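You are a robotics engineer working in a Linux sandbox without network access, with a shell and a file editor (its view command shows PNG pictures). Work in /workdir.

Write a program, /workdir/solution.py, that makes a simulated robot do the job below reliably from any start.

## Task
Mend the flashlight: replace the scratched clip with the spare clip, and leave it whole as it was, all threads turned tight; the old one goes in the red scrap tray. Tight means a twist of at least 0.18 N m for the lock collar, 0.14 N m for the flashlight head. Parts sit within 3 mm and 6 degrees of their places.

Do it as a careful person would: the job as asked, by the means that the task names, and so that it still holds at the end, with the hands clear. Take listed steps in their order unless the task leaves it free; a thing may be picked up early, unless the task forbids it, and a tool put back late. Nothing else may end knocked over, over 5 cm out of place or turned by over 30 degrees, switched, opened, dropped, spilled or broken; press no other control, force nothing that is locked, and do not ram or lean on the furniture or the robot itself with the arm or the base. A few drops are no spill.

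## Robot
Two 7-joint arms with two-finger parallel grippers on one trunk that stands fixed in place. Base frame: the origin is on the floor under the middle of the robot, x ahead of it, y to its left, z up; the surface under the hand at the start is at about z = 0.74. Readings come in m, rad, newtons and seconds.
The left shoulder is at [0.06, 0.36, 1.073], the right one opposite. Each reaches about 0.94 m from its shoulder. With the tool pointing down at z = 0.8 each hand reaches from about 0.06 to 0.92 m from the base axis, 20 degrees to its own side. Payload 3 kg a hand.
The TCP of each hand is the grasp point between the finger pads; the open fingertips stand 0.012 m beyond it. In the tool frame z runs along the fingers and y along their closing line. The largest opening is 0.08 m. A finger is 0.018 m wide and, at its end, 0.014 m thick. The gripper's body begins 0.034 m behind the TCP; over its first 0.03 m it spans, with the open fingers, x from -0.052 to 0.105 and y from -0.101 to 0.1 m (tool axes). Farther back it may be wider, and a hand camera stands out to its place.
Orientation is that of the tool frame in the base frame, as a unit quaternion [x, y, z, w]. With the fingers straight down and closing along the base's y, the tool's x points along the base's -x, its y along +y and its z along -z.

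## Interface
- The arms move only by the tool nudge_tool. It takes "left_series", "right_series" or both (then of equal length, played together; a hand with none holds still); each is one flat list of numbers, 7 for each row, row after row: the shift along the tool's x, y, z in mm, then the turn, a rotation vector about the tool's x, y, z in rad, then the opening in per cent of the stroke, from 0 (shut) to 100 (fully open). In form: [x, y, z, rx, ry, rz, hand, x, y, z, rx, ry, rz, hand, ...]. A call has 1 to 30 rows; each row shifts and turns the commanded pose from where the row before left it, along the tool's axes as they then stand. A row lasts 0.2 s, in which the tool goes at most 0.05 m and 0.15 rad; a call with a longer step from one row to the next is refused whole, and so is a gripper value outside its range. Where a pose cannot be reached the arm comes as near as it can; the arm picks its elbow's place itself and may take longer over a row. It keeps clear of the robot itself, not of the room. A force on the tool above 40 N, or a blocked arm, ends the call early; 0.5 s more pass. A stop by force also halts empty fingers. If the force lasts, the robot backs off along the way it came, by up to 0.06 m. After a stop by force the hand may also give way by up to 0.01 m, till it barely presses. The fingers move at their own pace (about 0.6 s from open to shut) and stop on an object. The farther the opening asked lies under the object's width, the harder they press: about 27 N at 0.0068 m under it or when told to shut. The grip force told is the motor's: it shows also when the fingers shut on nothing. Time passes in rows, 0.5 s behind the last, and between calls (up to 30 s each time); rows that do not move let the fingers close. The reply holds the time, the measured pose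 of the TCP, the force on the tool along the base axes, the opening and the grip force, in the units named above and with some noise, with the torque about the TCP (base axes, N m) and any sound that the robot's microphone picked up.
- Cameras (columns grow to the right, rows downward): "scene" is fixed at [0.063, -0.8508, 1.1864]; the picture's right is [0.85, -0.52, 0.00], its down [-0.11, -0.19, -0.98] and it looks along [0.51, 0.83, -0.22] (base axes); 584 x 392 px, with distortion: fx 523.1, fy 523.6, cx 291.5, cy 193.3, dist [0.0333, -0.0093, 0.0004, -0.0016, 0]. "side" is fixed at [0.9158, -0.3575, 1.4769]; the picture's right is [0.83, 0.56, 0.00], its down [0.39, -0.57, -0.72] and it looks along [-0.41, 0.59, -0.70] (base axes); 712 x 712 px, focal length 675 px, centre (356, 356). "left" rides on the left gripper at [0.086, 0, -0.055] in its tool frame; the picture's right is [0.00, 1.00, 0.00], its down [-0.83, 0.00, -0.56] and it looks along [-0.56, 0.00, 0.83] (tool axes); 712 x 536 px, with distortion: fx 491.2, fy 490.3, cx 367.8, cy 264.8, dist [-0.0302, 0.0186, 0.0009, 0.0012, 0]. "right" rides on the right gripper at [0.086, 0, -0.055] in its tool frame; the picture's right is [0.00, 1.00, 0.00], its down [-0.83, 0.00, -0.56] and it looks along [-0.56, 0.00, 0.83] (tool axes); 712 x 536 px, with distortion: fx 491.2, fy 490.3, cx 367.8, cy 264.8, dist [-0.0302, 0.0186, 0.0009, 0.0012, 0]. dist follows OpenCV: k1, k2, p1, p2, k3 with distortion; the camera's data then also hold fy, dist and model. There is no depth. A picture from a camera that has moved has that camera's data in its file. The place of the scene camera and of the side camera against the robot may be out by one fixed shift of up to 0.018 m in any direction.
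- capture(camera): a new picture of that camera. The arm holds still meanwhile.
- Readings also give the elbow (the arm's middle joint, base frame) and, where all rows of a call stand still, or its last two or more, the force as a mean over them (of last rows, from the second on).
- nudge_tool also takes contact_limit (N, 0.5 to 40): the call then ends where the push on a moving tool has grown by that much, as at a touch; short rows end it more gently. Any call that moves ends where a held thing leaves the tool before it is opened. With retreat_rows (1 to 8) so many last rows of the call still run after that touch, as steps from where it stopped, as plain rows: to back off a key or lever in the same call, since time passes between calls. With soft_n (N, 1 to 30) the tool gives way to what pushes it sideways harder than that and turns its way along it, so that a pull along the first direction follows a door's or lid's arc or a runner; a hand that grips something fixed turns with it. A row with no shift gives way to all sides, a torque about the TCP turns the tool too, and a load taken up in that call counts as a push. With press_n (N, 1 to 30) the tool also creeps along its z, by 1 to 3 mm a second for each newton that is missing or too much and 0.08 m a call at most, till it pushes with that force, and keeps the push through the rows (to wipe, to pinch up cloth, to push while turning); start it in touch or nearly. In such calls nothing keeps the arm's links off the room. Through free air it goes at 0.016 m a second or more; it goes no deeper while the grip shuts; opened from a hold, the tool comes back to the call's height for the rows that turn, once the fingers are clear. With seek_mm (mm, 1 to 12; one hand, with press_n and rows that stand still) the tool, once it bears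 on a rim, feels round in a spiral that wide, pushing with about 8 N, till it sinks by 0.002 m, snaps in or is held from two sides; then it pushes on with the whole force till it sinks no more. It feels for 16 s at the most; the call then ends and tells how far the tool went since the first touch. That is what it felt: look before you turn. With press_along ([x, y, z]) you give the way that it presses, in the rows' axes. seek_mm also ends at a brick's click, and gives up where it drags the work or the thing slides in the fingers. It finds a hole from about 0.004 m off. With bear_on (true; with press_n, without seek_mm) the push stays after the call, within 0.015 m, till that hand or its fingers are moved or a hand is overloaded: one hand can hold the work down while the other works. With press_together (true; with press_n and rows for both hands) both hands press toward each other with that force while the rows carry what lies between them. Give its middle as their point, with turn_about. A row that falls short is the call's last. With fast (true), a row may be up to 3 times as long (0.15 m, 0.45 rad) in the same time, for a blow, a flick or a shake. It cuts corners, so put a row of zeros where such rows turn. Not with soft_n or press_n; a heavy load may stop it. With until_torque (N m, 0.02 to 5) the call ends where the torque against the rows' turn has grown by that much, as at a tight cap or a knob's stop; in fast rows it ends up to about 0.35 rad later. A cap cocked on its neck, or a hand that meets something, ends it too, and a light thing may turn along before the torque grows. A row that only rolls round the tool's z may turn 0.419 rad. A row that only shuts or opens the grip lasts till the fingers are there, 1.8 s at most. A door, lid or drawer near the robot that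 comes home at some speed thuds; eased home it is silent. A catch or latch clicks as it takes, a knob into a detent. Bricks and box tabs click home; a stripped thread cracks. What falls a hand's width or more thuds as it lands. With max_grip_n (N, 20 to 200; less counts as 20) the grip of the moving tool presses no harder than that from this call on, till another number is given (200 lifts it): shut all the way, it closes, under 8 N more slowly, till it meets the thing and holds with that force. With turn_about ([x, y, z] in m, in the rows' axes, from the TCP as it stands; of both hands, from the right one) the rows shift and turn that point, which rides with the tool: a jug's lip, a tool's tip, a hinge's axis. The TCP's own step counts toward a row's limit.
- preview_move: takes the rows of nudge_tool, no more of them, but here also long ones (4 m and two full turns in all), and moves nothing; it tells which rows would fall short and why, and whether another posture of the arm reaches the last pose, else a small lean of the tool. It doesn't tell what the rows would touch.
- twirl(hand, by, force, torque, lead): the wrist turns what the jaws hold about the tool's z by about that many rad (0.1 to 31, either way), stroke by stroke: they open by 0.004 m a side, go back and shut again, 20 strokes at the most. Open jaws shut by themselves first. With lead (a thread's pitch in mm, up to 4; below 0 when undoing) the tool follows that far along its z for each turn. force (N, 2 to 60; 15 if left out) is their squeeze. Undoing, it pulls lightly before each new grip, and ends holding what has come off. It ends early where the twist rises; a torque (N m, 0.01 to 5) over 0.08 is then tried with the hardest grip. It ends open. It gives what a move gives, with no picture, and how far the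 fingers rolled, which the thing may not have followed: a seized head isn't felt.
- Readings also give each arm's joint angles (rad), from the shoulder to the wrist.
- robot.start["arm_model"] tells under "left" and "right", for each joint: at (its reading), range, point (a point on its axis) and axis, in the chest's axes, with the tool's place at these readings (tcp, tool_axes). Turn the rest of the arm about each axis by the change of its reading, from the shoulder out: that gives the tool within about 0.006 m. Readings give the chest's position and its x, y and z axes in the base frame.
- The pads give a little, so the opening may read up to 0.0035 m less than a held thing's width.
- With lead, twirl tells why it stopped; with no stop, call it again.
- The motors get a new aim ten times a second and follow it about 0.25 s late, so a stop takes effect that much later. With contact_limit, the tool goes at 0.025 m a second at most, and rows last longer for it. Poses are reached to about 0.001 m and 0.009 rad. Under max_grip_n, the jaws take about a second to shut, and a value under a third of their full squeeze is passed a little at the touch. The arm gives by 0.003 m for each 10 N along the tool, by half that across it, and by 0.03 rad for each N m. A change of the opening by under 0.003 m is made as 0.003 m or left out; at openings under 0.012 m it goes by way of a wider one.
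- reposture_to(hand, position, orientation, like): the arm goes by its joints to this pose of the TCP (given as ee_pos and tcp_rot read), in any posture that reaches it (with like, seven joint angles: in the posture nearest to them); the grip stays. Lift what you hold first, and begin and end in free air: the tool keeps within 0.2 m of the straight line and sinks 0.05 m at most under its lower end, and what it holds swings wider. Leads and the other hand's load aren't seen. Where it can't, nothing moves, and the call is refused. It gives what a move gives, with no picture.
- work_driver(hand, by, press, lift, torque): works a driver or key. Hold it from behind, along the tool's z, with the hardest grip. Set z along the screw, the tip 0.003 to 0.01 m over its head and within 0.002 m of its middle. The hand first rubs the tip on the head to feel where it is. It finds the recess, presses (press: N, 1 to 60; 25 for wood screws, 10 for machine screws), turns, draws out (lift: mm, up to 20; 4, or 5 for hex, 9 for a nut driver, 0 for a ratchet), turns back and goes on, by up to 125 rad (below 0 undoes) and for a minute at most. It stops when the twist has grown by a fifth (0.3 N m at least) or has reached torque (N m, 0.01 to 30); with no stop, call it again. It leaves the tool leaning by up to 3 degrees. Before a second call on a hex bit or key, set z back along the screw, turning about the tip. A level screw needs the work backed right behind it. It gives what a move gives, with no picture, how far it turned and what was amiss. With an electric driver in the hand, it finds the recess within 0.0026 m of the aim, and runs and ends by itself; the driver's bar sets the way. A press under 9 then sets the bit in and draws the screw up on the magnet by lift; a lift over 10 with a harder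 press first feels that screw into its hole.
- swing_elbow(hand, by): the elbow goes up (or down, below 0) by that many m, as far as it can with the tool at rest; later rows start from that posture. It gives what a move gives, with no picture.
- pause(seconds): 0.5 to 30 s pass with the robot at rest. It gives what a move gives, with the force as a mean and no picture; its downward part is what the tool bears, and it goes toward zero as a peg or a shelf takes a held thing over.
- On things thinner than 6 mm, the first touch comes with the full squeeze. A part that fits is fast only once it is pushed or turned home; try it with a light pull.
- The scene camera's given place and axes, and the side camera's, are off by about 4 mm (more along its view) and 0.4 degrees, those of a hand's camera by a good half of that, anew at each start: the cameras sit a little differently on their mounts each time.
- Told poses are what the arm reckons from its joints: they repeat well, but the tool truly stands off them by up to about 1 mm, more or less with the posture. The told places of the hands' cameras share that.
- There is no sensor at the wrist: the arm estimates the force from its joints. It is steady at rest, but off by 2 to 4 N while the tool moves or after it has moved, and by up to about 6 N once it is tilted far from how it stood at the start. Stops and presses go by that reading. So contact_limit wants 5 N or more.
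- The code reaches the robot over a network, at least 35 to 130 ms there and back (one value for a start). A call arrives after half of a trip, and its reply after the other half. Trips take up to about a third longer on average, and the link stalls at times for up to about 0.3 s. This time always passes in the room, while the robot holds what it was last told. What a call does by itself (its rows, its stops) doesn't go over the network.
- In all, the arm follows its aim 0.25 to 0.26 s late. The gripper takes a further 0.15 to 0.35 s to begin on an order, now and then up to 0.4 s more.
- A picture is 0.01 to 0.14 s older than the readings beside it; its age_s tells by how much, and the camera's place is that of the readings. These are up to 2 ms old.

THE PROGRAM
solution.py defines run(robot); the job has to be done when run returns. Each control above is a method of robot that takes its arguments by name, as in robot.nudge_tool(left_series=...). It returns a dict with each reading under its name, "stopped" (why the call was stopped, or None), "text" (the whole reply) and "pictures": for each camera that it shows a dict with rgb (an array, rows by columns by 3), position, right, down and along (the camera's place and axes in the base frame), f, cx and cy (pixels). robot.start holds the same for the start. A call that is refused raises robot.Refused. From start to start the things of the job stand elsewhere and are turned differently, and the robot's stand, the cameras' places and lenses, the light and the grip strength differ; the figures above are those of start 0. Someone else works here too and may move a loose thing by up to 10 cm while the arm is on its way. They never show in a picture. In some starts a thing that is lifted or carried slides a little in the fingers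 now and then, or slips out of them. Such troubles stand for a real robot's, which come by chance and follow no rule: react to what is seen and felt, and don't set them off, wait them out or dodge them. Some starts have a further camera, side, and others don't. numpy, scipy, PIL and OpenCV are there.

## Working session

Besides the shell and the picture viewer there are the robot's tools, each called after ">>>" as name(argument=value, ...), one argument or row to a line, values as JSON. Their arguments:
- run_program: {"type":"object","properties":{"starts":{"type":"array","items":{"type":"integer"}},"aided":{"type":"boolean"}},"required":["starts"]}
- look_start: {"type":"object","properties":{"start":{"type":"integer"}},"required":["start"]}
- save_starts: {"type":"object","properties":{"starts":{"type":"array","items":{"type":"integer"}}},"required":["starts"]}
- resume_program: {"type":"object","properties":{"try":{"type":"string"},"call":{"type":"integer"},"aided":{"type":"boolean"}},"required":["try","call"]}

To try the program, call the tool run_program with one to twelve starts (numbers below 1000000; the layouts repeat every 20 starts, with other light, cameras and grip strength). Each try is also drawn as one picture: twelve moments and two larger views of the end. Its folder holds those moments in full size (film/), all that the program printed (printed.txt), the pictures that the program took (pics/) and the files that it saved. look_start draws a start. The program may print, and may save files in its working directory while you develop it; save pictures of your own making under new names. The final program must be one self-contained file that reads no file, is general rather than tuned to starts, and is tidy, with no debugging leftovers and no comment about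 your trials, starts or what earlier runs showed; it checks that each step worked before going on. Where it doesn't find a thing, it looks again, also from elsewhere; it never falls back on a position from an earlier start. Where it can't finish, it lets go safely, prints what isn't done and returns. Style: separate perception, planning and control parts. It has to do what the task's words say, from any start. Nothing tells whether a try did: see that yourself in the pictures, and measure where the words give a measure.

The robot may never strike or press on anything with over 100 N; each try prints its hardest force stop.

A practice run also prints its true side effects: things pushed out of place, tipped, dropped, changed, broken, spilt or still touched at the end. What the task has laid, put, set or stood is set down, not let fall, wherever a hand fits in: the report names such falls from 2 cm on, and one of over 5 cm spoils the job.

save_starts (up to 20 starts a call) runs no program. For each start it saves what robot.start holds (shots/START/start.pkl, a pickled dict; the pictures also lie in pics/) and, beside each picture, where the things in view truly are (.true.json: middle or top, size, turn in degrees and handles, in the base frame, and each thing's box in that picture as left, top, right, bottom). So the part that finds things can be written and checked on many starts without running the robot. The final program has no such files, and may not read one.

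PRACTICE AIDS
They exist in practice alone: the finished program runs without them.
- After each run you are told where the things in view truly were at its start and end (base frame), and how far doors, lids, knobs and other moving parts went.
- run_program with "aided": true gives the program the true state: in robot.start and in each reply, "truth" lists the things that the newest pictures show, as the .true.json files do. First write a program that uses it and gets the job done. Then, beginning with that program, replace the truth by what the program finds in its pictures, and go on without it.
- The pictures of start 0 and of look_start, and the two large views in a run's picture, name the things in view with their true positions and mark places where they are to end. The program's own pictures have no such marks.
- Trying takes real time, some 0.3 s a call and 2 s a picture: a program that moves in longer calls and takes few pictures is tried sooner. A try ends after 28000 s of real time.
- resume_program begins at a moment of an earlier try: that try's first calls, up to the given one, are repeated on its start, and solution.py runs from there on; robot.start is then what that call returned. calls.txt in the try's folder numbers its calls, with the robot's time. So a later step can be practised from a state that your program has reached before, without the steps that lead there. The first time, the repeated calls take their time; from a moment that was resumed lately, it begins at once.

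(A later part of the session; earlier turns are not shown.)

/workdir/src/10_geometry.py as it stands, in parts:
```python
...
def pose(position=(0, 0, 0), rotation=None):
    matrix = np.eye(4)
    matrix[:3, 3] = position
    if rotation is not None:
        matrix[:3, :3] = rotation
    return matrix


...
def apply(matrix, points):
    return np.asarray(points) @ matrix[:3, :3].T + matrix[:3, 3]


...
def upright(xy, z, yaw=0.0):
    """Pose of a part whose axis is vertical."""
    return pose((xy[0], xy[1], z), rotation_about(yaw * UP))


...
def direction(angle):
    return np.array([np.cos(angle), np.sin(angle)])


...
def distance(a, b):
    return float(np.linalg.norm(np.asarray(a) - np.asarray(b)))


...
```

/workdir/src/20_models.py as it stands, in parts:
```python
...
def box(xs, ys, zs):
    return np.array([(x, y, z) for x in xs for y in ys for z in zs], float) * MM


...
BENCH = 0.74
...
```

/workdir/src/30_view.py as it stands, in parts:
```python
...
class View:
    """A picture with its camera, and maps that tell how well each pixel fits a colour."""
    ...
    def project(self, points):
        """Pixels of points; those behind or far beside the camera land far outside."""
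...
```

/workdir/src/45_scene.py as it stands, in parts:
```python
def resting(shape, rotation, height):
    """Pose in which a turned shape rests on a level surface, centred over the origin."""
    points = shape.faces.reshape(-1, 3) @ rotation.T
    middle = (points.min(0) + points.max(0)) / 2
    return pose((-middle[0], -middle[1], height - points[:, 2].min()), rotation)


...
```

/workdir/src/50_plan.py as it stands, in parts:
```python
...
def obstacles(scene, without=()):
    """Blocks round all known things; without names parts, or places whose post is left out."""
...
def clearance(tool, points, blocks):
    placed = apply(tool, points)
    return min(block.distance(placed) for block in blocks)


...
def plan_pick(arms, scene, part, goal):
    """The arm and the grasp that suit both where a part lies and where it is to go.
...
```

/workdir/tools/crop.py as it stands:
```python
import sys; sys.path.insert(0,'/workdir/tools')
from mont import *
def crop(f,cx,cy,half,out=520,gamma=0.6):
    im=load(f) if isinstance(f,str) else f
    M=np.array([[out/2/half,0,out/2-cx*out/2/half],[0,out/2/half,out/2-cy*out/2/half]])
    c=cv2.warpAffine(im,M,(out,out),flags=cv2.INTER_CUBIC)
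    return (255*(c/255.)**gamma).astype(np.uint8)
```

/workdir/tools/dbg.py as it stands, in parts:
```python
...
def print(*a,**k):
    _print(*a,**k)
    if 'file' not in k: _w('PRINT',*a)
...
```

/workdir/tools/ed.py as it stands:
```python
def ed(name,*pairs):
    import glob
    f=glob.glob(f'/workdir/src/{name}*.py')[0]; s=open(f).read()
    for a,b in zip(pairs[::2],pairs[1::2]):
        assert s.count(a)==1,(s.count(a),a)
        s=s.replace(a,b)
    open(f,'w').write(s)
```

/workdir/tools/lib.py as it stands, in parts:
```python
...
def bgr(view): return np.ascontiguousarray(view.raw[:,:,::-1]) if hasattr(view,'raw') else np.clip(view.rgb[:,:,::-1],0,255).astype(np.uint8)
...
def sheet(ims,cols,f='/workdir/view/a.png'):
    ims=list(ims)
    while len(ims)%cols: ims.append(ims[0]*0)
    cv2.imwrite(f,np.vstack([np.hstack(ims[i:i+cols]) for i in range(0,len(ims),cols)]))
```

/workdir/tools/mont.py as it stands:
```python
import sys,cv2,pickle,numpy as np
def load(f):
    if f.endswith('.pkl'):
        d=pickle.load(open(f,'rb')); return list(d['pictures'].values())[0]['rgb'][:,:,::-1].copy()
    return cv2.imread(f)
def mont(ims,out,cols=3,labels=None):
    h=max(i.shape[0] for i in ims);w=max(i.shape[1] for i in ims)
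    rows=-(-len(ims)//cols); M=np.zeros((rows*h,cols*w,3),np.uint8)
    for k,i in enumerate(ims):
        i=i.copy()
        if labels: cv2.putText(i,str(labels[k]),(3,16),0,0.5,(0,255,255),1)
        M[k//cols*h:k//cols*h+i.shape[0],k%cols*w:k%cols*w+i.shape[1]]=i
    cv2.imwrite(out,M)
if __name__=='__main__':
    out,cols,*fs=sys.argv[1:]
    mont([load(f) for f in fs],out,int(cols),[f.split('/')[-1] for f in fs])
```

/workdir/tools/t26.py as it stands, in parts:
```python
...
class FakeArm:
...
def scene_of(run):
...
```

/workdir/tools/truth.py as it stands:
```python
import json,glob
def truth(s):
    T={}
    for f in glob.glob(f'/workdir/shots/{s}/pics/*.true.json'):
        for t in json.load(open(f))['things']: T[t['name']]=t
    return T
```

```bash
cd /workdir/tools; cat > t39.py <<'E'
from lib import *
ims=[]
for s,cam,side in ((0,'side','right'),(0,'scene','right'),(0,'scene','left')):
    st=pickle.load(open(f'/workdir/shots/{s}/start.pkl','rb')); p=st['pictures'][cam]; v=View(p); v.raw=p['rgb']
    tool=pose(st[side+'_ee_pos'],Rotation.from_quat(st[side+'_tcp_rot']).as_matrix())
    c=v.project(apply(tool,[(0,0,-.06)]))[0]; half=190 if cam=='side' else 100; out=480; im=crop(bgr(v),c[0],c[1],half,out); k=out/2/half
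    def bx(xs,ys,zs,col):
        P=box(xs,ys,zs); px=((v.project(apply(tool,P))-c)*k+out/2).astype(int)
        for i in range(8):
            for j in range(i):
                if bin(i^j).count('1')==1: cv2.line(im,tuple(px[i]),tuple(px[j]),col,1)
    bx((-34,34),(-101,101),(-34,-100),(0,255,255)); bx((34,105),(-25,25),(-34,-80),(255,0,255))
    ims.append(im)
sheet(ims,3)
E
python3 t39.py
```

```text
(no output)
```

View /workdir/view/a.png

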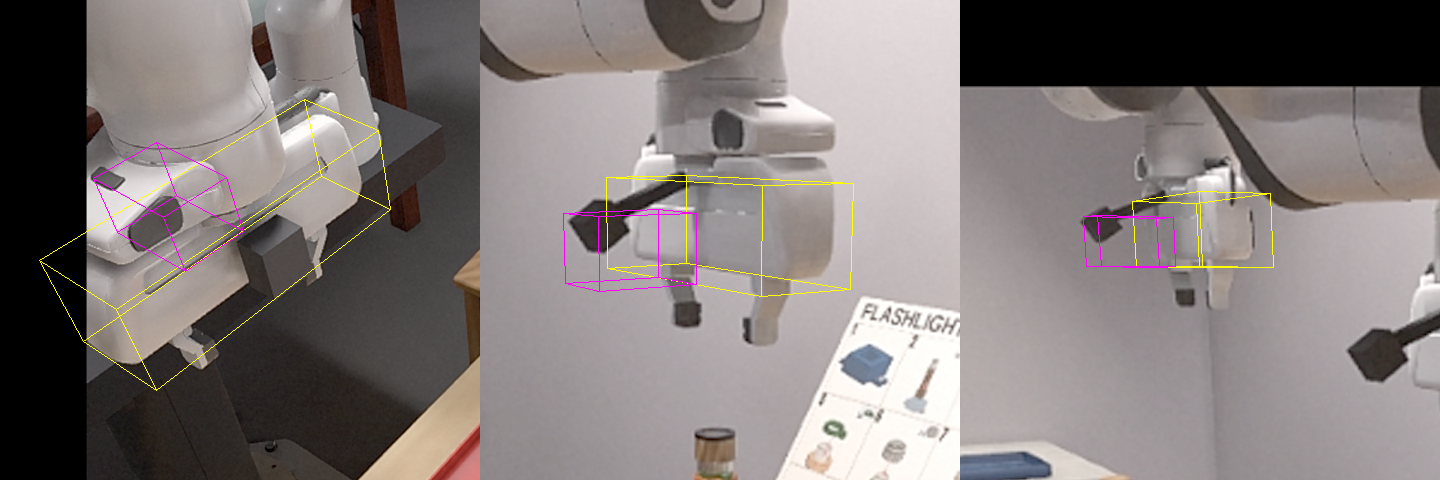

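```bash
cd /workdir/tools; cat > t40.py <<'E'
from t26 import *
import t26,lib
rng=np.random.default_rng(1)
tot={}
for run in ('023_start21','023_start28','023_start26'):
    v,sc=scene_of(run)
    arms=[FakeArm('left'),FakeArm('right')]; arms.sort(key=lambda a:distance(a.shoulder,sc.fixture[:3,3]))
    for part,goal,ks in ((sc.grip,'flashlight',(0,)),(sc.lanyard,'flashlight',(0,)),(sc.top,'flashlight',(0,1)),(sc.spare,'flashlight',(0,3))):
      for k in ks:
        n=0
        while n<10:
          for p in sc.parts[:4]: p.place='lost'
          sc.spare.place='lost'
          a=rng.uniform(0,2*np.pi); xy=sc.axis+rng.uniform(.05,.13)*direction(rng.uniform(0,6.28))
          part.where=upright(xy,0,a)@resting(part.body,part.rests[k][0],BENCH); part.place='astray'
          if clearance(part.where,part.body.points,obstacles(sc,(part,)))<.002: continue
          n+=1
          try: plan_pick(arms,sc,part,goal); ok=1
          except Trouble: ok=0
          tot.setdefault((part.name,k),[]).append((round(distance(xy,sc.axis)*1000),ok))
for k,x in tot.items(): print(k,np.mean([o for _,o in x]).round(2),'fails at',sorted(d for d,o in x if not o))
E
python3 t40.py; python3 - <<'E'
from ed import ed
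ed('50','''HAND_BODY = np.vstack([
    box(np.linspace(-52, 105, 12), np.linspace(-101, 101, 15), [-34]),
    box([-52, 105], np.linspace(-101, 101, 15), [-49, -64, -80]),
    box([-60], np.linspace(-45, 45, 7), np.linspace(-95, -260, 10)),
])
''','''HAND_BODY = np.vstack([
    box(np.linspace(-31, 31, 5), np.linspace(-101, 101, 15), [-34, -56, -78, -100]),
    box([-42], np.linspace(-60, 60, 9), [-34, -56, -78, -100]),
    box(np.linspace(-52, 105, 12), np.linspace(-30, 30, 5), [-34, -56, -78]),
    box([-60, 50], np.linspace(-45, 45, 7), np.linspace(-95, -260, 10)),
])
''')
E
python3 t40.py
```

```text
('grip ring', 0) 0.53 fails at [60, 63, 71, 87, 89, 96, 99, 101, 102, 108, 108, 116, 123, 129]
('lanyard ring', 0) 0.6 fails at [60, 62, 72, 74, 77, 90, 93, 95, 101, 104, 115, 121]
('top', 0) 0.47 fails at [67, 70, 72, 74, 78, 86, 90, 98, 98, 99, 101, 112, 116, 116, 119, 126]
('top', 1) 0.5 fails at [71, 72, 75, 81, 81, 81, 81, 82, 85, 90, 95, 100, 100, 107, 114]
('spare clip', 0) 0.33 fails at [64, 71, 73, 79, 79, 80, 83, 85, 86, 91, 99, 105, 108, 108, 109, 111, 122, 124, 124, 127]
('spare clip', 3) 0.33 fails at [63, 75, 79, 81, 84, 87, 87, 88, 95, 99, 100, 101, 103, 104, 105, 105, 111, 113, 120, 128]
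('grip ring', 0) 0.7 fails at [60, 63, 71, 87, 89, 99, 101, 116, 129]
('lanyard ring', 0) 0.7 fails at [60, 62, 72, 77, 90, 95, 101, 104, 115]
('top', 0) 0.57 fails at [67, 70, 72, 78, 86, 90, 98, 98, 99, 112, 116, 119, 126]
('top', 1) 0.6 fails at [71, 72, 75, 81, 81, 81, 82, 85, 90, 100, 100, 107]
('spare clip', 0) 0.5 fails at [64, 71, 73, 79, 80, 85, 86, 91, 99, 105, 108, 111, 122, 124, 127]
('spare clip', 3) 0.5 fails at [63, 75, 81, 84, 87, 87, 88, 99, 100, 101, 103, 105, 111, 113, 120]
```

```bash
cd /workdir; ls; ls src tools runs; wc -l src/*.py
```

```text
__pycache__
pics
runs
shots
solution.py
src
src_v1
src_v2
src_v3
start0
tools
view
runs:
002_start3
003_start0
004_start0
005_start0
005_start1
005_start2
005_start20
005_start4
005_start40
005_start5
005_start6
006_start0
007_start0
008_start0
009_start0
010_start0
011_start0
012_start0
012_start1
012_start2
012_start3
012_start4
012_start5
012_start6
012_start7
012_start8
012_start9
013_start0
014_start0
015_start0
016_start0
016_start1
017_start0
018_start0
019_start0
019_start1
020_start0
020_start2
020_start3
020_start4
020_start5
020_start6
021_start10
021_start11
021_start12
021_start13
021_start14
021_start15
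021_start17
021_start2
021_start6
021_start7
021_start8
021_start9
022_start1
022_start10
022_start13
022_start16
022_start18
022_start19
022_start3
022_start6
023_start21
023_start22
023_start23
023_start24
023_start25
023_start26
023_start27
023_start28
023_start29
023_start30
023_start31
023_start32
024_start21
024_start26
024_start27
024_start28
025_start0
025_start10
025_start13
025_start3
025_start4
025_start5

src:
10_geometry.py
20_models.py
30_view.py
40_things.py
45_scene.py
50_plan.py
60_arm.py
70_job.py

tools:
base.py
build.sh
colours.py
crop.py
dbg.py
drop.py
e.py
e1.py
e2.py
e3.py
e4.py
ed.py
inject.py
lib.py
mont.py
summ.py
t1.py
t10.py
t11.py
t12.py
t13.py
t14.py
t15.py
t16.py
t17.py
t18.py
t19.py
t2.py
t20.py
t21.py
t22.py
t23.py
t24.py
t25.py
t26.py
t27.py
t28.py
t29.py
t3.py
t30.py
t31.py
t32.py
t33.py
t34.py
t35.py
t36.py
t37.py
t38.py
t39.py
t4.py
t40.py
t5.py
t6.py
t7.py
t8.py
t9.py
truth.py
  129 src/10_geometry.py
  144 src/20_models.py
  208 src/30_view.py
  241 src/40_things.py
  220 src/45_scene.py
  282 src/50_plan.py
  107 src/60_arm.py
  547 src/70_job.py
 1878 total
```

```bash
cd /workdir; cat src/10_geometry.py src/20_models.py src/30_view.py
```

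```text
"""Mend the flashlight: swap its scratched pocket clip for the spare one.

The barrel stands in a bolted fixture. On its neck sit, from below: the clip, the orange grip
ring, the green lanyard ring and the lock collar, which carries the lamp module and the head.
Turning the head unscrews head, lamp and collar as one piece, called the top here. The robot
parks the top and both rings on the bench, lays the old clip in the tray, fits the spare clip,
and builds the flashlight up again.

Lengths are in metres, angles in radians, poses are 4 x 4 matrices in the base frame.
"""

from dataclasses import dataclass
from functools import cached_property
from itertools import islice

import cv2
import numpy as np
from scipy import ndimage
from scipy.spatial.transform import Rotation


class Trouble(Exception):
    """A step did not work."""


# ======================================================================================
# Geometry
# ======================================================================================

MM = 0.001
UP = np.array([0.0, 0.0, 1.0])
TOOL_DOWN = np.diag([-1.0, 1.0, -1.0])


def pose(position=(0, 0, 0), rotation=None):
    matrix = np.eye(4)
    matrix[:3, 3] = position
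    if rotation is not None:
        matrix[:3, :3] = rotation
    return matrix


def rotation_about(vector):
    return Rotation.from_rotvec(vector).as_matrix()


def rotation_vector(matrix):
    return Rotation.from_matrix(matrix[:3, :3]).as_rotvec()


def inverse(matrix):
    return pose(-matrix[:3, :3].T @ matrix[:3, 3], matrix[:3, :3].T)


def apply(matrix, points):
    return np.asarray(points) @ matrix[:3, :3].T + matrix[:3, 3]


def shifted(matrix, shift):
    return pose(matrix[:3, 3] + shift, matrix[:3, :3])


def raised(matrix, height):
    return shifted(matrix, height * UP)


def moved(matrix, change):
    """A pose shifted by three numbers and turned about its own origin by three more."""
    return pose(matrix[:3, 3] + change[:3], rotation_about(change[3:]) @ matrix[:3, :3])


def upright(xy, z, yaw=0.0):
    """Pose of a part whose axis is vertical."""
    return pose((xy[0], xy[1], z), rotation_about(yaw * UP))


def tool_pose(position, yaw=0.0, lean=0.0):
    """Tool pointing down; a positive lean points the fingers away from the hand's camera."""
    return pose(position, rotation_about(yaw * UP) @ rotation_about((0, -lean, 0)) @ TOOL_DOWN)


def swung(matrix, pivot, turn):
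    """A pose turned by a rotation vector about a point."""
    return pose(pivot, rotation_about(turn)) @ shifted(matrix, -np.asarray(pivot))


def spaced(start, end, step):
    """Values after start up to end, at most step apart."""
    return np.linspace(start, end, int(abs(end - start) / step) + 2)[1:]


def wrap(angle, period=2 * np.pi):
    return (angle + period / 2) % period - period / 2


def heading(vector):
    return float(np.arctan2(vector[1], vector[0]))


def direction(angle):
    return np.array([np.cos(angle), np.sin(angle)])


def part_yaw(matrix):
    return heading(matrix[:3, 0])


def tool_yaw(matrix):
    return heading(matrix[:3, 1]) - np.pi / 2


def tilt(matrix):
    """Angle between a part's axis and the vertical."""
    return float(np.arccos(np.clip(matrix[2, 2], -1, 1)))


def lean_of(tool):
    """Angle between the fingers and straight down."""
    return np.pi - tilt(tool)


def distance(a, b):
    return float(np.linalg.norm(np.asarray(a) - np.asarray(b)))


def turn_between(a, b):
    return float(np.linalg.norm(rotation_vector(a[:3, :3].T @ b[:3, :3])))


# ======================================================================================
# Shapes of the things (profiles and corners in millimetres)
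# ======================================================================================


def quads(grid):
    corners = [grid[:-1, :-1], grid[:-1, 1:], grid[1:, 1:], grid[1:, :-1]]
    return np.stack(corners, 2).reshape(-1, 4, 3) * MM


def lathe(profile, centre=(0, 0), sides=48):
    """Faces of the solid swept by a list of (radius, height) round a vertical axis."""
    circle = direction(np.linspace(0, 2 * np.pi, sides + 1)).T
    return quads(np.array([[(*(centre + radius * spoke), z) for spoke in circle] for radius, z in profile]))


def tube(inner, outer, height, bevel, centre=(0, 0), sides=48):
    """A ring whose hole is bevelled at both ends."""
    profile = [(outer, 0), (outer, height), (inner + bevel, height), (inner, height - bevel),
               (inner, bevel), (inner + bevel, 0), (outer, 0)]
    return lathe(profile, centre, sides)


def slab(half_x, half_y, heights, corner=0.0):
    """A rectangular block with round corners; with a single height, a flat plate."""
    bend = direction(np.linspace(0, np.pi / 2, 4)).T * corner + (half_x - corner, half_y - corner)
    quarter = np.vstack([np.linspace((half_x, 0), bend[0], 7)[:-1], bend[:-1],
                         np.linspace(bend[-1], (0, half_y), 7)[:-1]])
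    half = np.vstack([quarter, [(0, half_y)], quarter[:0:-1] * (-1, 1)])
    rim = np.vstack([half, -half, half[:1]])
    layers = [(0, heights[0])] + [(1, z) for z in heights] + [(0, heights[-1])]
    return quads(np.array([[(*(scale * point), z) for point in rim] for scale, z in layers]))


def clip_leg(top):
    section = [(-19.3, -4.9), (-19.3, 4.9), (-17.5, 4.9), (-17.5, -4.9), (-19.3, -4.9)]
    return quads(np.array([[(x, y, z) for x, y in section] for z in np.linspace(-56, top, 21)]))


def box(xs, ys, zs):
    return np.array([(x, y, z) for x in xs for y in ys for z in zs], float) * MM


class Shape:
    """Faces of one colour, or of none in particular, with their edges."""

    def __init__(self, colour, *pieces):
        self.colour = colour
        self.faces = np.concatenate(pieces)
        edges = np.stack([self.faces, np.roll(self.faces, 1, axis=1)], 2).reshape(-1, 2, 3)
        _, first = np.unique(edges.mean(1).round(6) + 0.0, axis=0, return_index=True)
        self.edges = edges[first]
        self.points = self.edges.mean(1)


def finger_blocks(gap):
    """Corners, in the tool frame, of the convex blocks that make up both fingers."""
    half = gap / 2 / MM
    for sign in (-1, 1):
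        yield box((-10, 10), (sign * (half - 0.3), sign * (half + 17)), (-9, 13))
        yield np.vstack([box((-12, 12), (sign * (half + 5), sign * (half + 18)), (-6,)),
                         box((-13, 13), (sign * (half + 5), sign * (half + 30)), (-36,))])


def column(*profile):
    """A rough solid of revolution, for what hides or blocks other things."""
    return lathe([(0, profile[0][1]), *profile, (0, profile[-1][1])], sides=24)


BENCH = 0.74
NECK_TOP = BENCH + 0.132
PEG_SEAT = BENCH + 0.076
TRAY_FLOOR = BENCH + 0.004
THREAD_PITCH = 0.001
THREAD_LENGTH = 0.003
THREAD_DRAG = np.radians(1)  # how far tightening the top turns the rings under it

FIXTURE = Shape("blue", slab(32, 32, [25.8]), slab(12, 54, [4]))
FIXTURE_TOP = Shape("blue", slab(32, 32, [25.8]))
TRAY = Shape("red", slab(55, 45, [0, 25], 10))
BEZEL = Shape("black", lathe([(0, 33.3), (20.3, 33.3), (20.3, 37.6), (19.9, 38), (0, 38)]))
BEZEL_RIM = Shape(None, lathe([(14.8, 35.4), (14.8, 38), (19.9, 38), (20.3, 37.6), (20.3, 33.6)]))
BORE = Shape("dark", lathe([(0, -0.8), (8.45, -0.8)]))
EYE = Shape("green", tube(3, 6, 6, 0.5, (0, -21.4), 20))
LANYARD = Shape("green", tube(12.6, 17.3, 6, 1), EYE.faces)
GRIP = Shape("orange", tube(12.5, 21.3, 8, 1.2))
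OLD_LEG = Shape("pale", clip_leg(-2))
SPARE_LEG = Shape("dark", clip_leg(-2))
SPARE_RING = Shape("black", tube(12.5, 17.3, 4, 0.4))
OLD_CLIP = Shape("grey", SPARE_RING.faces, clip_leg(4))
SPARE_CLIP = Shape("black", OLD_CLIP.faces)
COLLAR = Shape("grey", column((17.6, 0), (17.6, 11.1)))

PEG_TIP = Shape(None, column((12.2, 4), (12.2, 7)))
PEG_HEAD = Shape(None, column((17.3, 0), (17.3, 4)), PEG_TIP.faces)
HEAD = Shape(None, column((20, 11.1), (20, 33.6), (20.3, 33.6), (20.3, 38)))
TOP = Shape(None, COLLAR.faces, HEAD.faces)
CLIP = Shape(None, OLD_CLIP.faces)
BARREL = Shape(None, column((15, 26), (15, 105), (12, 105), (12, 132)))
FLASHLIGHT = Shape(None, column((20, 26), (20, 108), (22, 109), (22, 161)), EYE.faces + 0.117 * UP)

LEVEL = np.eye(3)
ON_ITS_SIDE = rotation_about((0, -np.pi / 2, 0))
UPSIDE_DOWN = rotation_about((np.pi, 0, 0))
CLIP_LYING = np.radians(56)
CLIP_RESTS = [rotation_about((0, CLIP_LYING, 0)), LEVEL, UPSIDE_DOWN,
              *(ON_ITS_SIDE @ rotation_about(roll * UP) for roll in np.radians((44, -44, 0)))]


@dataclass(eq=False)
class Part:
    """A piece that the robot handles. Its origin is the middle of its underside."""

    name: str
    look: Shape  # what it is recognised by
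    rests: list  # the ways it can lie after a fall, each with what it is then recognised by
    body: Shape
    details: tuple  # the shapes whose outlines tell its pose from close by
    width: float
    seat: float  # height of its origin on the flashlight
    tips: float  # how far the fingertips stay above its origin
    yaws: tuple = ()  # headings of the hand that can take it; none for a round part
    leans: tuple = (0, 10)
    place: str = "flashlight"  # or peg, bench, tray, hand, lost, or astray: found, but not lying properly
    where: np.ndarray = None
    home_yaw: float = 0.0

    @property
    def is_round(self):
        return not self.yaws

    @property
    def height(self):
        return self.body.points[:, 2].max()

    @property
    def askew(self):
        return 0.0 if self.is_round else wrap(part_yaw(self.where) - self.home_yaw)

    def underside(self, where):
        return apply(where, self.body.points)[:, 2].min()

    def seated(self, xy):
        return upright(xy, self.seat, self.home_yaw)
# ======================================================================================
# Perception: pictures and outlines
# ======================================================================================


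def ramp(values, low, high):
    """0 at low, 1 at high; low may be the greater of the two."""
    return np.clip((values - low) / (high - low), 0, 1)


class View:
    """A picture with its camera, and maps that tell how well each pixel fits a colour."""

    def __init__(self, picture, camera=None, tool=None, gap=None):
        self.rgb = cv2.GaussianBlur(picture["rgb"].astype(np.float32), (0, 0), 0.8)
        self.camera = told_camera(picture) if camera is None else camera
        self.tool, self.gap = tool, gap
        self.focal = np.array([picture["f"], picture.get("fy", picture["f"])])
        self.centre = np.array([picture["cx"], picture["cy"]])
        self.distortion = np.array(picture.get("dist", np.zeros(5)), float)
        self.size = np.array(self.rgb.shape[1::-1])

    def project(self, points):
        """Pixels of points; those behind or far beside the camera land far outside."""
        local = apply(inverse(self.camera), points)
        x, y = np.moveaxis(local[..., :2] / np.maximum(local[..., 2:], 0.005), -1, 0)
        k1, k2, p1, p2, k3 = self.distortion
        r2 = np.minimum(x * x + y * y, 1.5)
        radial = 1 + r2 * (k1 + r2 * (k2 + r2 * k3))
        cross = np.clip(2 * x * y, -1.5, 1.5)
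        u = x * radial + p1 * cross + p2 * (r2 + 2 * np.minimum(x * x, 1.5))
        v = y * radial + p2 * cross + p1 * (r2 + 2 * np.minimum(y * y, 1.5))
        pixels = np.stack([u, v], -1) * self.focal + self.centre
        return np.where(local[..., 2:] > 0.005, pixels, -1e4)

    def scale(self, point):
        """Pixels per metre at a point."""
        return self.focal[0] / distance(point, self.camera[:3, 3])

    def on_plane(self, pixel, height):
        """The point at a given height that a pixel shows."""
        ray = self.camera[:3, :3] @ (*(np.subtract(pixel, self.centre) / self.focal), 1.0)
        return self.camera[:3, 3] + ray * (height - self.camera[2, 3]) / min(ray[2], -0.05)

    def sample(self, image, pixels, outside=0.0):
        pixels = np.asarray(pixels, np.float32)
        flat = pixels.reshape(-1, pixels.shape[-2], 2)
        values = cv2.remap(image, flat, None, cv2.INTER_LINEAR,
                           borderMode=cv2.BORDER_CONSTANT, borderValue=outside)
        return values.reshape(pixels.shape[:-1] + image.shape[2:])

    @cached_property
    def open_view(self):
        mask = np.ones(self.rgb.shape[:2], np.float32)
        if self.tool is not None:
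            for corners in finger_blocks(self.gap):
                pixels = self.project(apply(self.tool, corners)).round().astype(np.int32)
                cv2.fillConvexPoly(mask, cv2.convexHull(pixels), 0.0)
        return mask

    @cached_property
    def tones(self):
        """Log red/green, log green/blue and brightness, all relative to the bench's wood."""
        logs = np.log(self.rgb + 4)
        a, b = logs[..., 0] - logs[..., 1], logs[..., 1] - logs[..., 2]
        light = self.rgb.mean(2)
        wood = (a > 0.08) & (a < 0.55) & (b > 0.18) & (b < 0.65) & (light > 80)
        if wood.mean() < 0.02:
            return a - 0.22, b - 0.33, light / 140
        return a - np.median(a[wood]), b - np.median(b[wood]), light / np.median(light[wood])

    @cached_property
    def colours(self):
        a, b, light = self.tones
        lit = ramp(light, 0.04, 0.10)
        maps = {
            "green": ramp(0.75 * b - a, 0.12, 0.36) * ramp(a, 0.05, -0.1) * lit,
            "orange": ramp(a, 0.18, 0.38) * ramp(b, -0.08, 0.1) * lit,
            "red": ramp(a, 0.30, 0.55) * ramp(b, 0.15, -0.02) * lit,
            "blue": ramp(a + b, -0.68, -0.98) * ramp(b, -0.3, -0.42) * lit,
            "black": ramp(light + 0.3 * np.clip(a + b, -0.55, 0.2), 0.38, 0.08),
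            "dark": ramp(np.log(light + 0.02), -0.6, -2.2),
            "pale": ramp(light - 0.8 * (a + b), 0.3, 1.3),
            "grey": ramp(np.hypot(a + 0.2, b + 0.32), 0.32, 0.18) * ramp(light, 0.15, 0.3),
            "white": ramp(b, -0.14, -0.2) * ramp(np.abs(a + 0.16), 0.2, 0.12) * ramp(light, 0.5, 0.7),
            "wood": ramp(np.hypot(a - 0.03, b - 0.03), 0.24, 0.18) * ramp(light, 0.25, 0.4),
        }
        return {name: image.astype(np.float32) for name, image in maps.items()}

    @cached_property
    def paper(self):
        """Mask of large white sheets, with whatever is printed on them."""
        white = ((self.colours["white"] > 0.5) & (self.open_view > 0.5)).astype(np.uint8)
        white = cv2.morphologyEx(white, cv2.MORPH_OPEN, np.ones((7, 7)))
        white = cv2.morphologyEx(white, cv2.MORPH_CLOSE, np.ones((11, 11)))
        mask = np.zeros(white.shape, np.float32)
        for contour in cv2.findContours(white, cv2.RETR_EXTERNAL, cv2.CHAIN_APPROX_SIMPLE)[0]:
            if cv2.contourArea(contour) > 4000:
                cv2.fillConvexPoly(mask, cv2.convexHull(contour), 1.0)
        return mask


def told_camera(picture):
    axes = np.column_stack([picture["right"], picture["down"], picture["along"]])
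    return pose(picture["position"], Rotation.from_matrix(axes).as_matrix())


def paint(view, faces, corner, shape, zoom):
    """Mask of faces (in the base frame) in a zoomed window of the picture."""
    mask = np.zeros(shape, np.uint8)
    pixels = np.clip((view.project(faces) - corner) * zoom, -2e4, 2e4)
    for face in (pixels * 8).round().astype(np.int32):
        cv2.fillConvexPoly(mask, face, 1, shift=3)
    return mask


def outline(view, shape, where, hidden_by=()):
    """Visible outline of a shape: its points, their pixels and the outward normals there."""
    zoom = 3
    ends = view.project(apply(where, shape.edges))
    pixels, along = ends.mean(1), ends[:, 1] - ends[:, 0]
    length = np.linalg.norm(along, axis=1, keepdims=True)
    normals = along[:, ::-1] * (1, -1) / np.maximum(length, 1e-6)
    usable = (length[:, 0] > 0.5) & np.all((pixels > 3) & (pixels < view.size - 4), axis=1)
    if not usable.any():
        return np.zeros((0, 3)), np.zeros((0, 2)), np.zeros((0, 2))
    points, pixels, normals = shape.points[usable], pixels[usable], normals[usable]
    corner = pixels.min(0) - 8
    window = ((pixels.max(0) + 8 - corner) * zoom).astype(int)[::-1]

    def at(mask, step):
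        column, row = ((pixels + step * normals - corner) * zoom).round().astype(int).T
        return mask[row, column].astype(int)

    body = paint(view, apply(where, shape.faces), corner, window, zoom)
    side = at(body, -0.9) - at(body, 0.9)
    keep = (side != 0) & (at(body, -3) - at(body, 3) == side)
    keep &= view.sample(view.open_view, pixels + 3 * side[:, None] * normals) > 0.5
    for other, other_pose in hidden_by:
        cover = paint(view, apply(other_pose, other.faces), corner, window, zoom)
        keep &= at(cover, -4) + at(cover, 0) + at(cover, 4) == 0
    return points[keep], pixels[keep], (normals * side[:, None])[keep]


def find_edges(view, colour, pixels, normals, reach):
    """Along each normal, where the colour ends, and how distinctly (0 to 1).

    Without a colour, as for bright metal, any change in the picture counts.
    """
    steps = np.arange(-reach - 4, reach + 4.1, 0.5)
    lines = pixels[:, None] + steps[None, :, None] * normals[:, None]
    rgb = np.sqrt(view.sample(view.rgb, lines))
    if colour is None:
        profile = ndimage.uniform_filter1d(rgb, 5, axis=1)
        drop = np.tanh(np.linalg.norm(profile[:, :-8] - profile[:, 8:], axis=2) / 3)
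    else:
        profile = ndimage.uniform_filter1d(view.sample(view.colours[colour], lines), 5, axis=1)
        drop = profile[:, :-8] - profile[:, 8:]
    steps = steps[4:-4]
    best = np.argmax(drop * (1 - 0.3 * np.abs(steps) / (reach + 2)), axis=1)
    contrast = ((rgb[:, 3:-5] - rgb[:, 5:-3]) ** 2).sum(2) ** 2
    contrast *= np.abs(steps - steps[best, None]) <= 1.5
    offsets = (contrast * steps).sum(1) / (contrast.sum(1) + 1e-9)
    return offsets, np.clip(drop[np.arange(len(best)), best], 0, 1)


def adjust(sightings, count, reach):
    """Numbers, of about unit size, that lay outlines on the edges in the pictures.

    Each sighting is (view, shape, place, hidden_by), where place gives the shape's pose for a set
    of numbers. One more number allows for blur, which makes things look a little fatter or thinner.
    Also returns the share of the outlines that then lies on an edge.
    """
    numbers, support = np.zeros(count), 0.0
    for search in (reach, reach, reach / 2, max(reach / 4, 3), 3):
        slopes, offsets, strengths = [], [], []
        for view, shape, place, hidden_by in sightings:
            points, pixels, normals = outline(view, shape, place(numbers), hidden_by)
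            if len(points) == 0:
                continue
            offset, strength = find_edges(view, shape.colour, pixels, normals, search)
            here, *nudged = [view.project(apply(place(numbers + step), points))
                             for step in np.vstack([np.zeros(count), 0.01 * np.eye(count)])]
            slopes.append(((np.array(nudged) - here) * normals).sum(2).T / 0.01)
            offsets.append(offset + ((pixels - here) * normals).sum(1))
            strengths.append(strength)
        if sum(map(len, offsets)) < 10:
            return np.zeros(count), 0.0
        slope, offset, strength = np.vstack(slopes), np.hstack(offsets), np.hstack(strengths)
        slope = np.column_stack([slope, np.full(len(slope), 0.6)])
        step = np.zeros(count + 1)
        for width in np.geomspace(search, max(search / 6, 0.7), 8):
            weight = strength / (1 + ((offset - slope @ step) / width) ** 2) ** 2 / 4
            step = np.linalg.solve(slope.T @ (weight[:, None] * slope) + np.eye(count + 1),
                                   slope.T @ (weight * offset) - (*numbers, 0))
        numbers = numbers + step[:-1]
        support = float(np.mean((np.abs(offset - slope @ step) < 1.5) & (strength > 0.15)))
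    return numbers, support


def fit_pose(views, shapes, guess, spread, hidden_by=(), reach=12):
    """Pose of a thing's shapes near guess, and its support; spread bounds three shifts and three turns."""

    def place(numbers):
        return moved(guess, numbers * spread)

    numbers, support = adjust([(view, shape, place, hidden_by) for view in views for shape in shapes], 6, reach)
    return place(numbers), support
```

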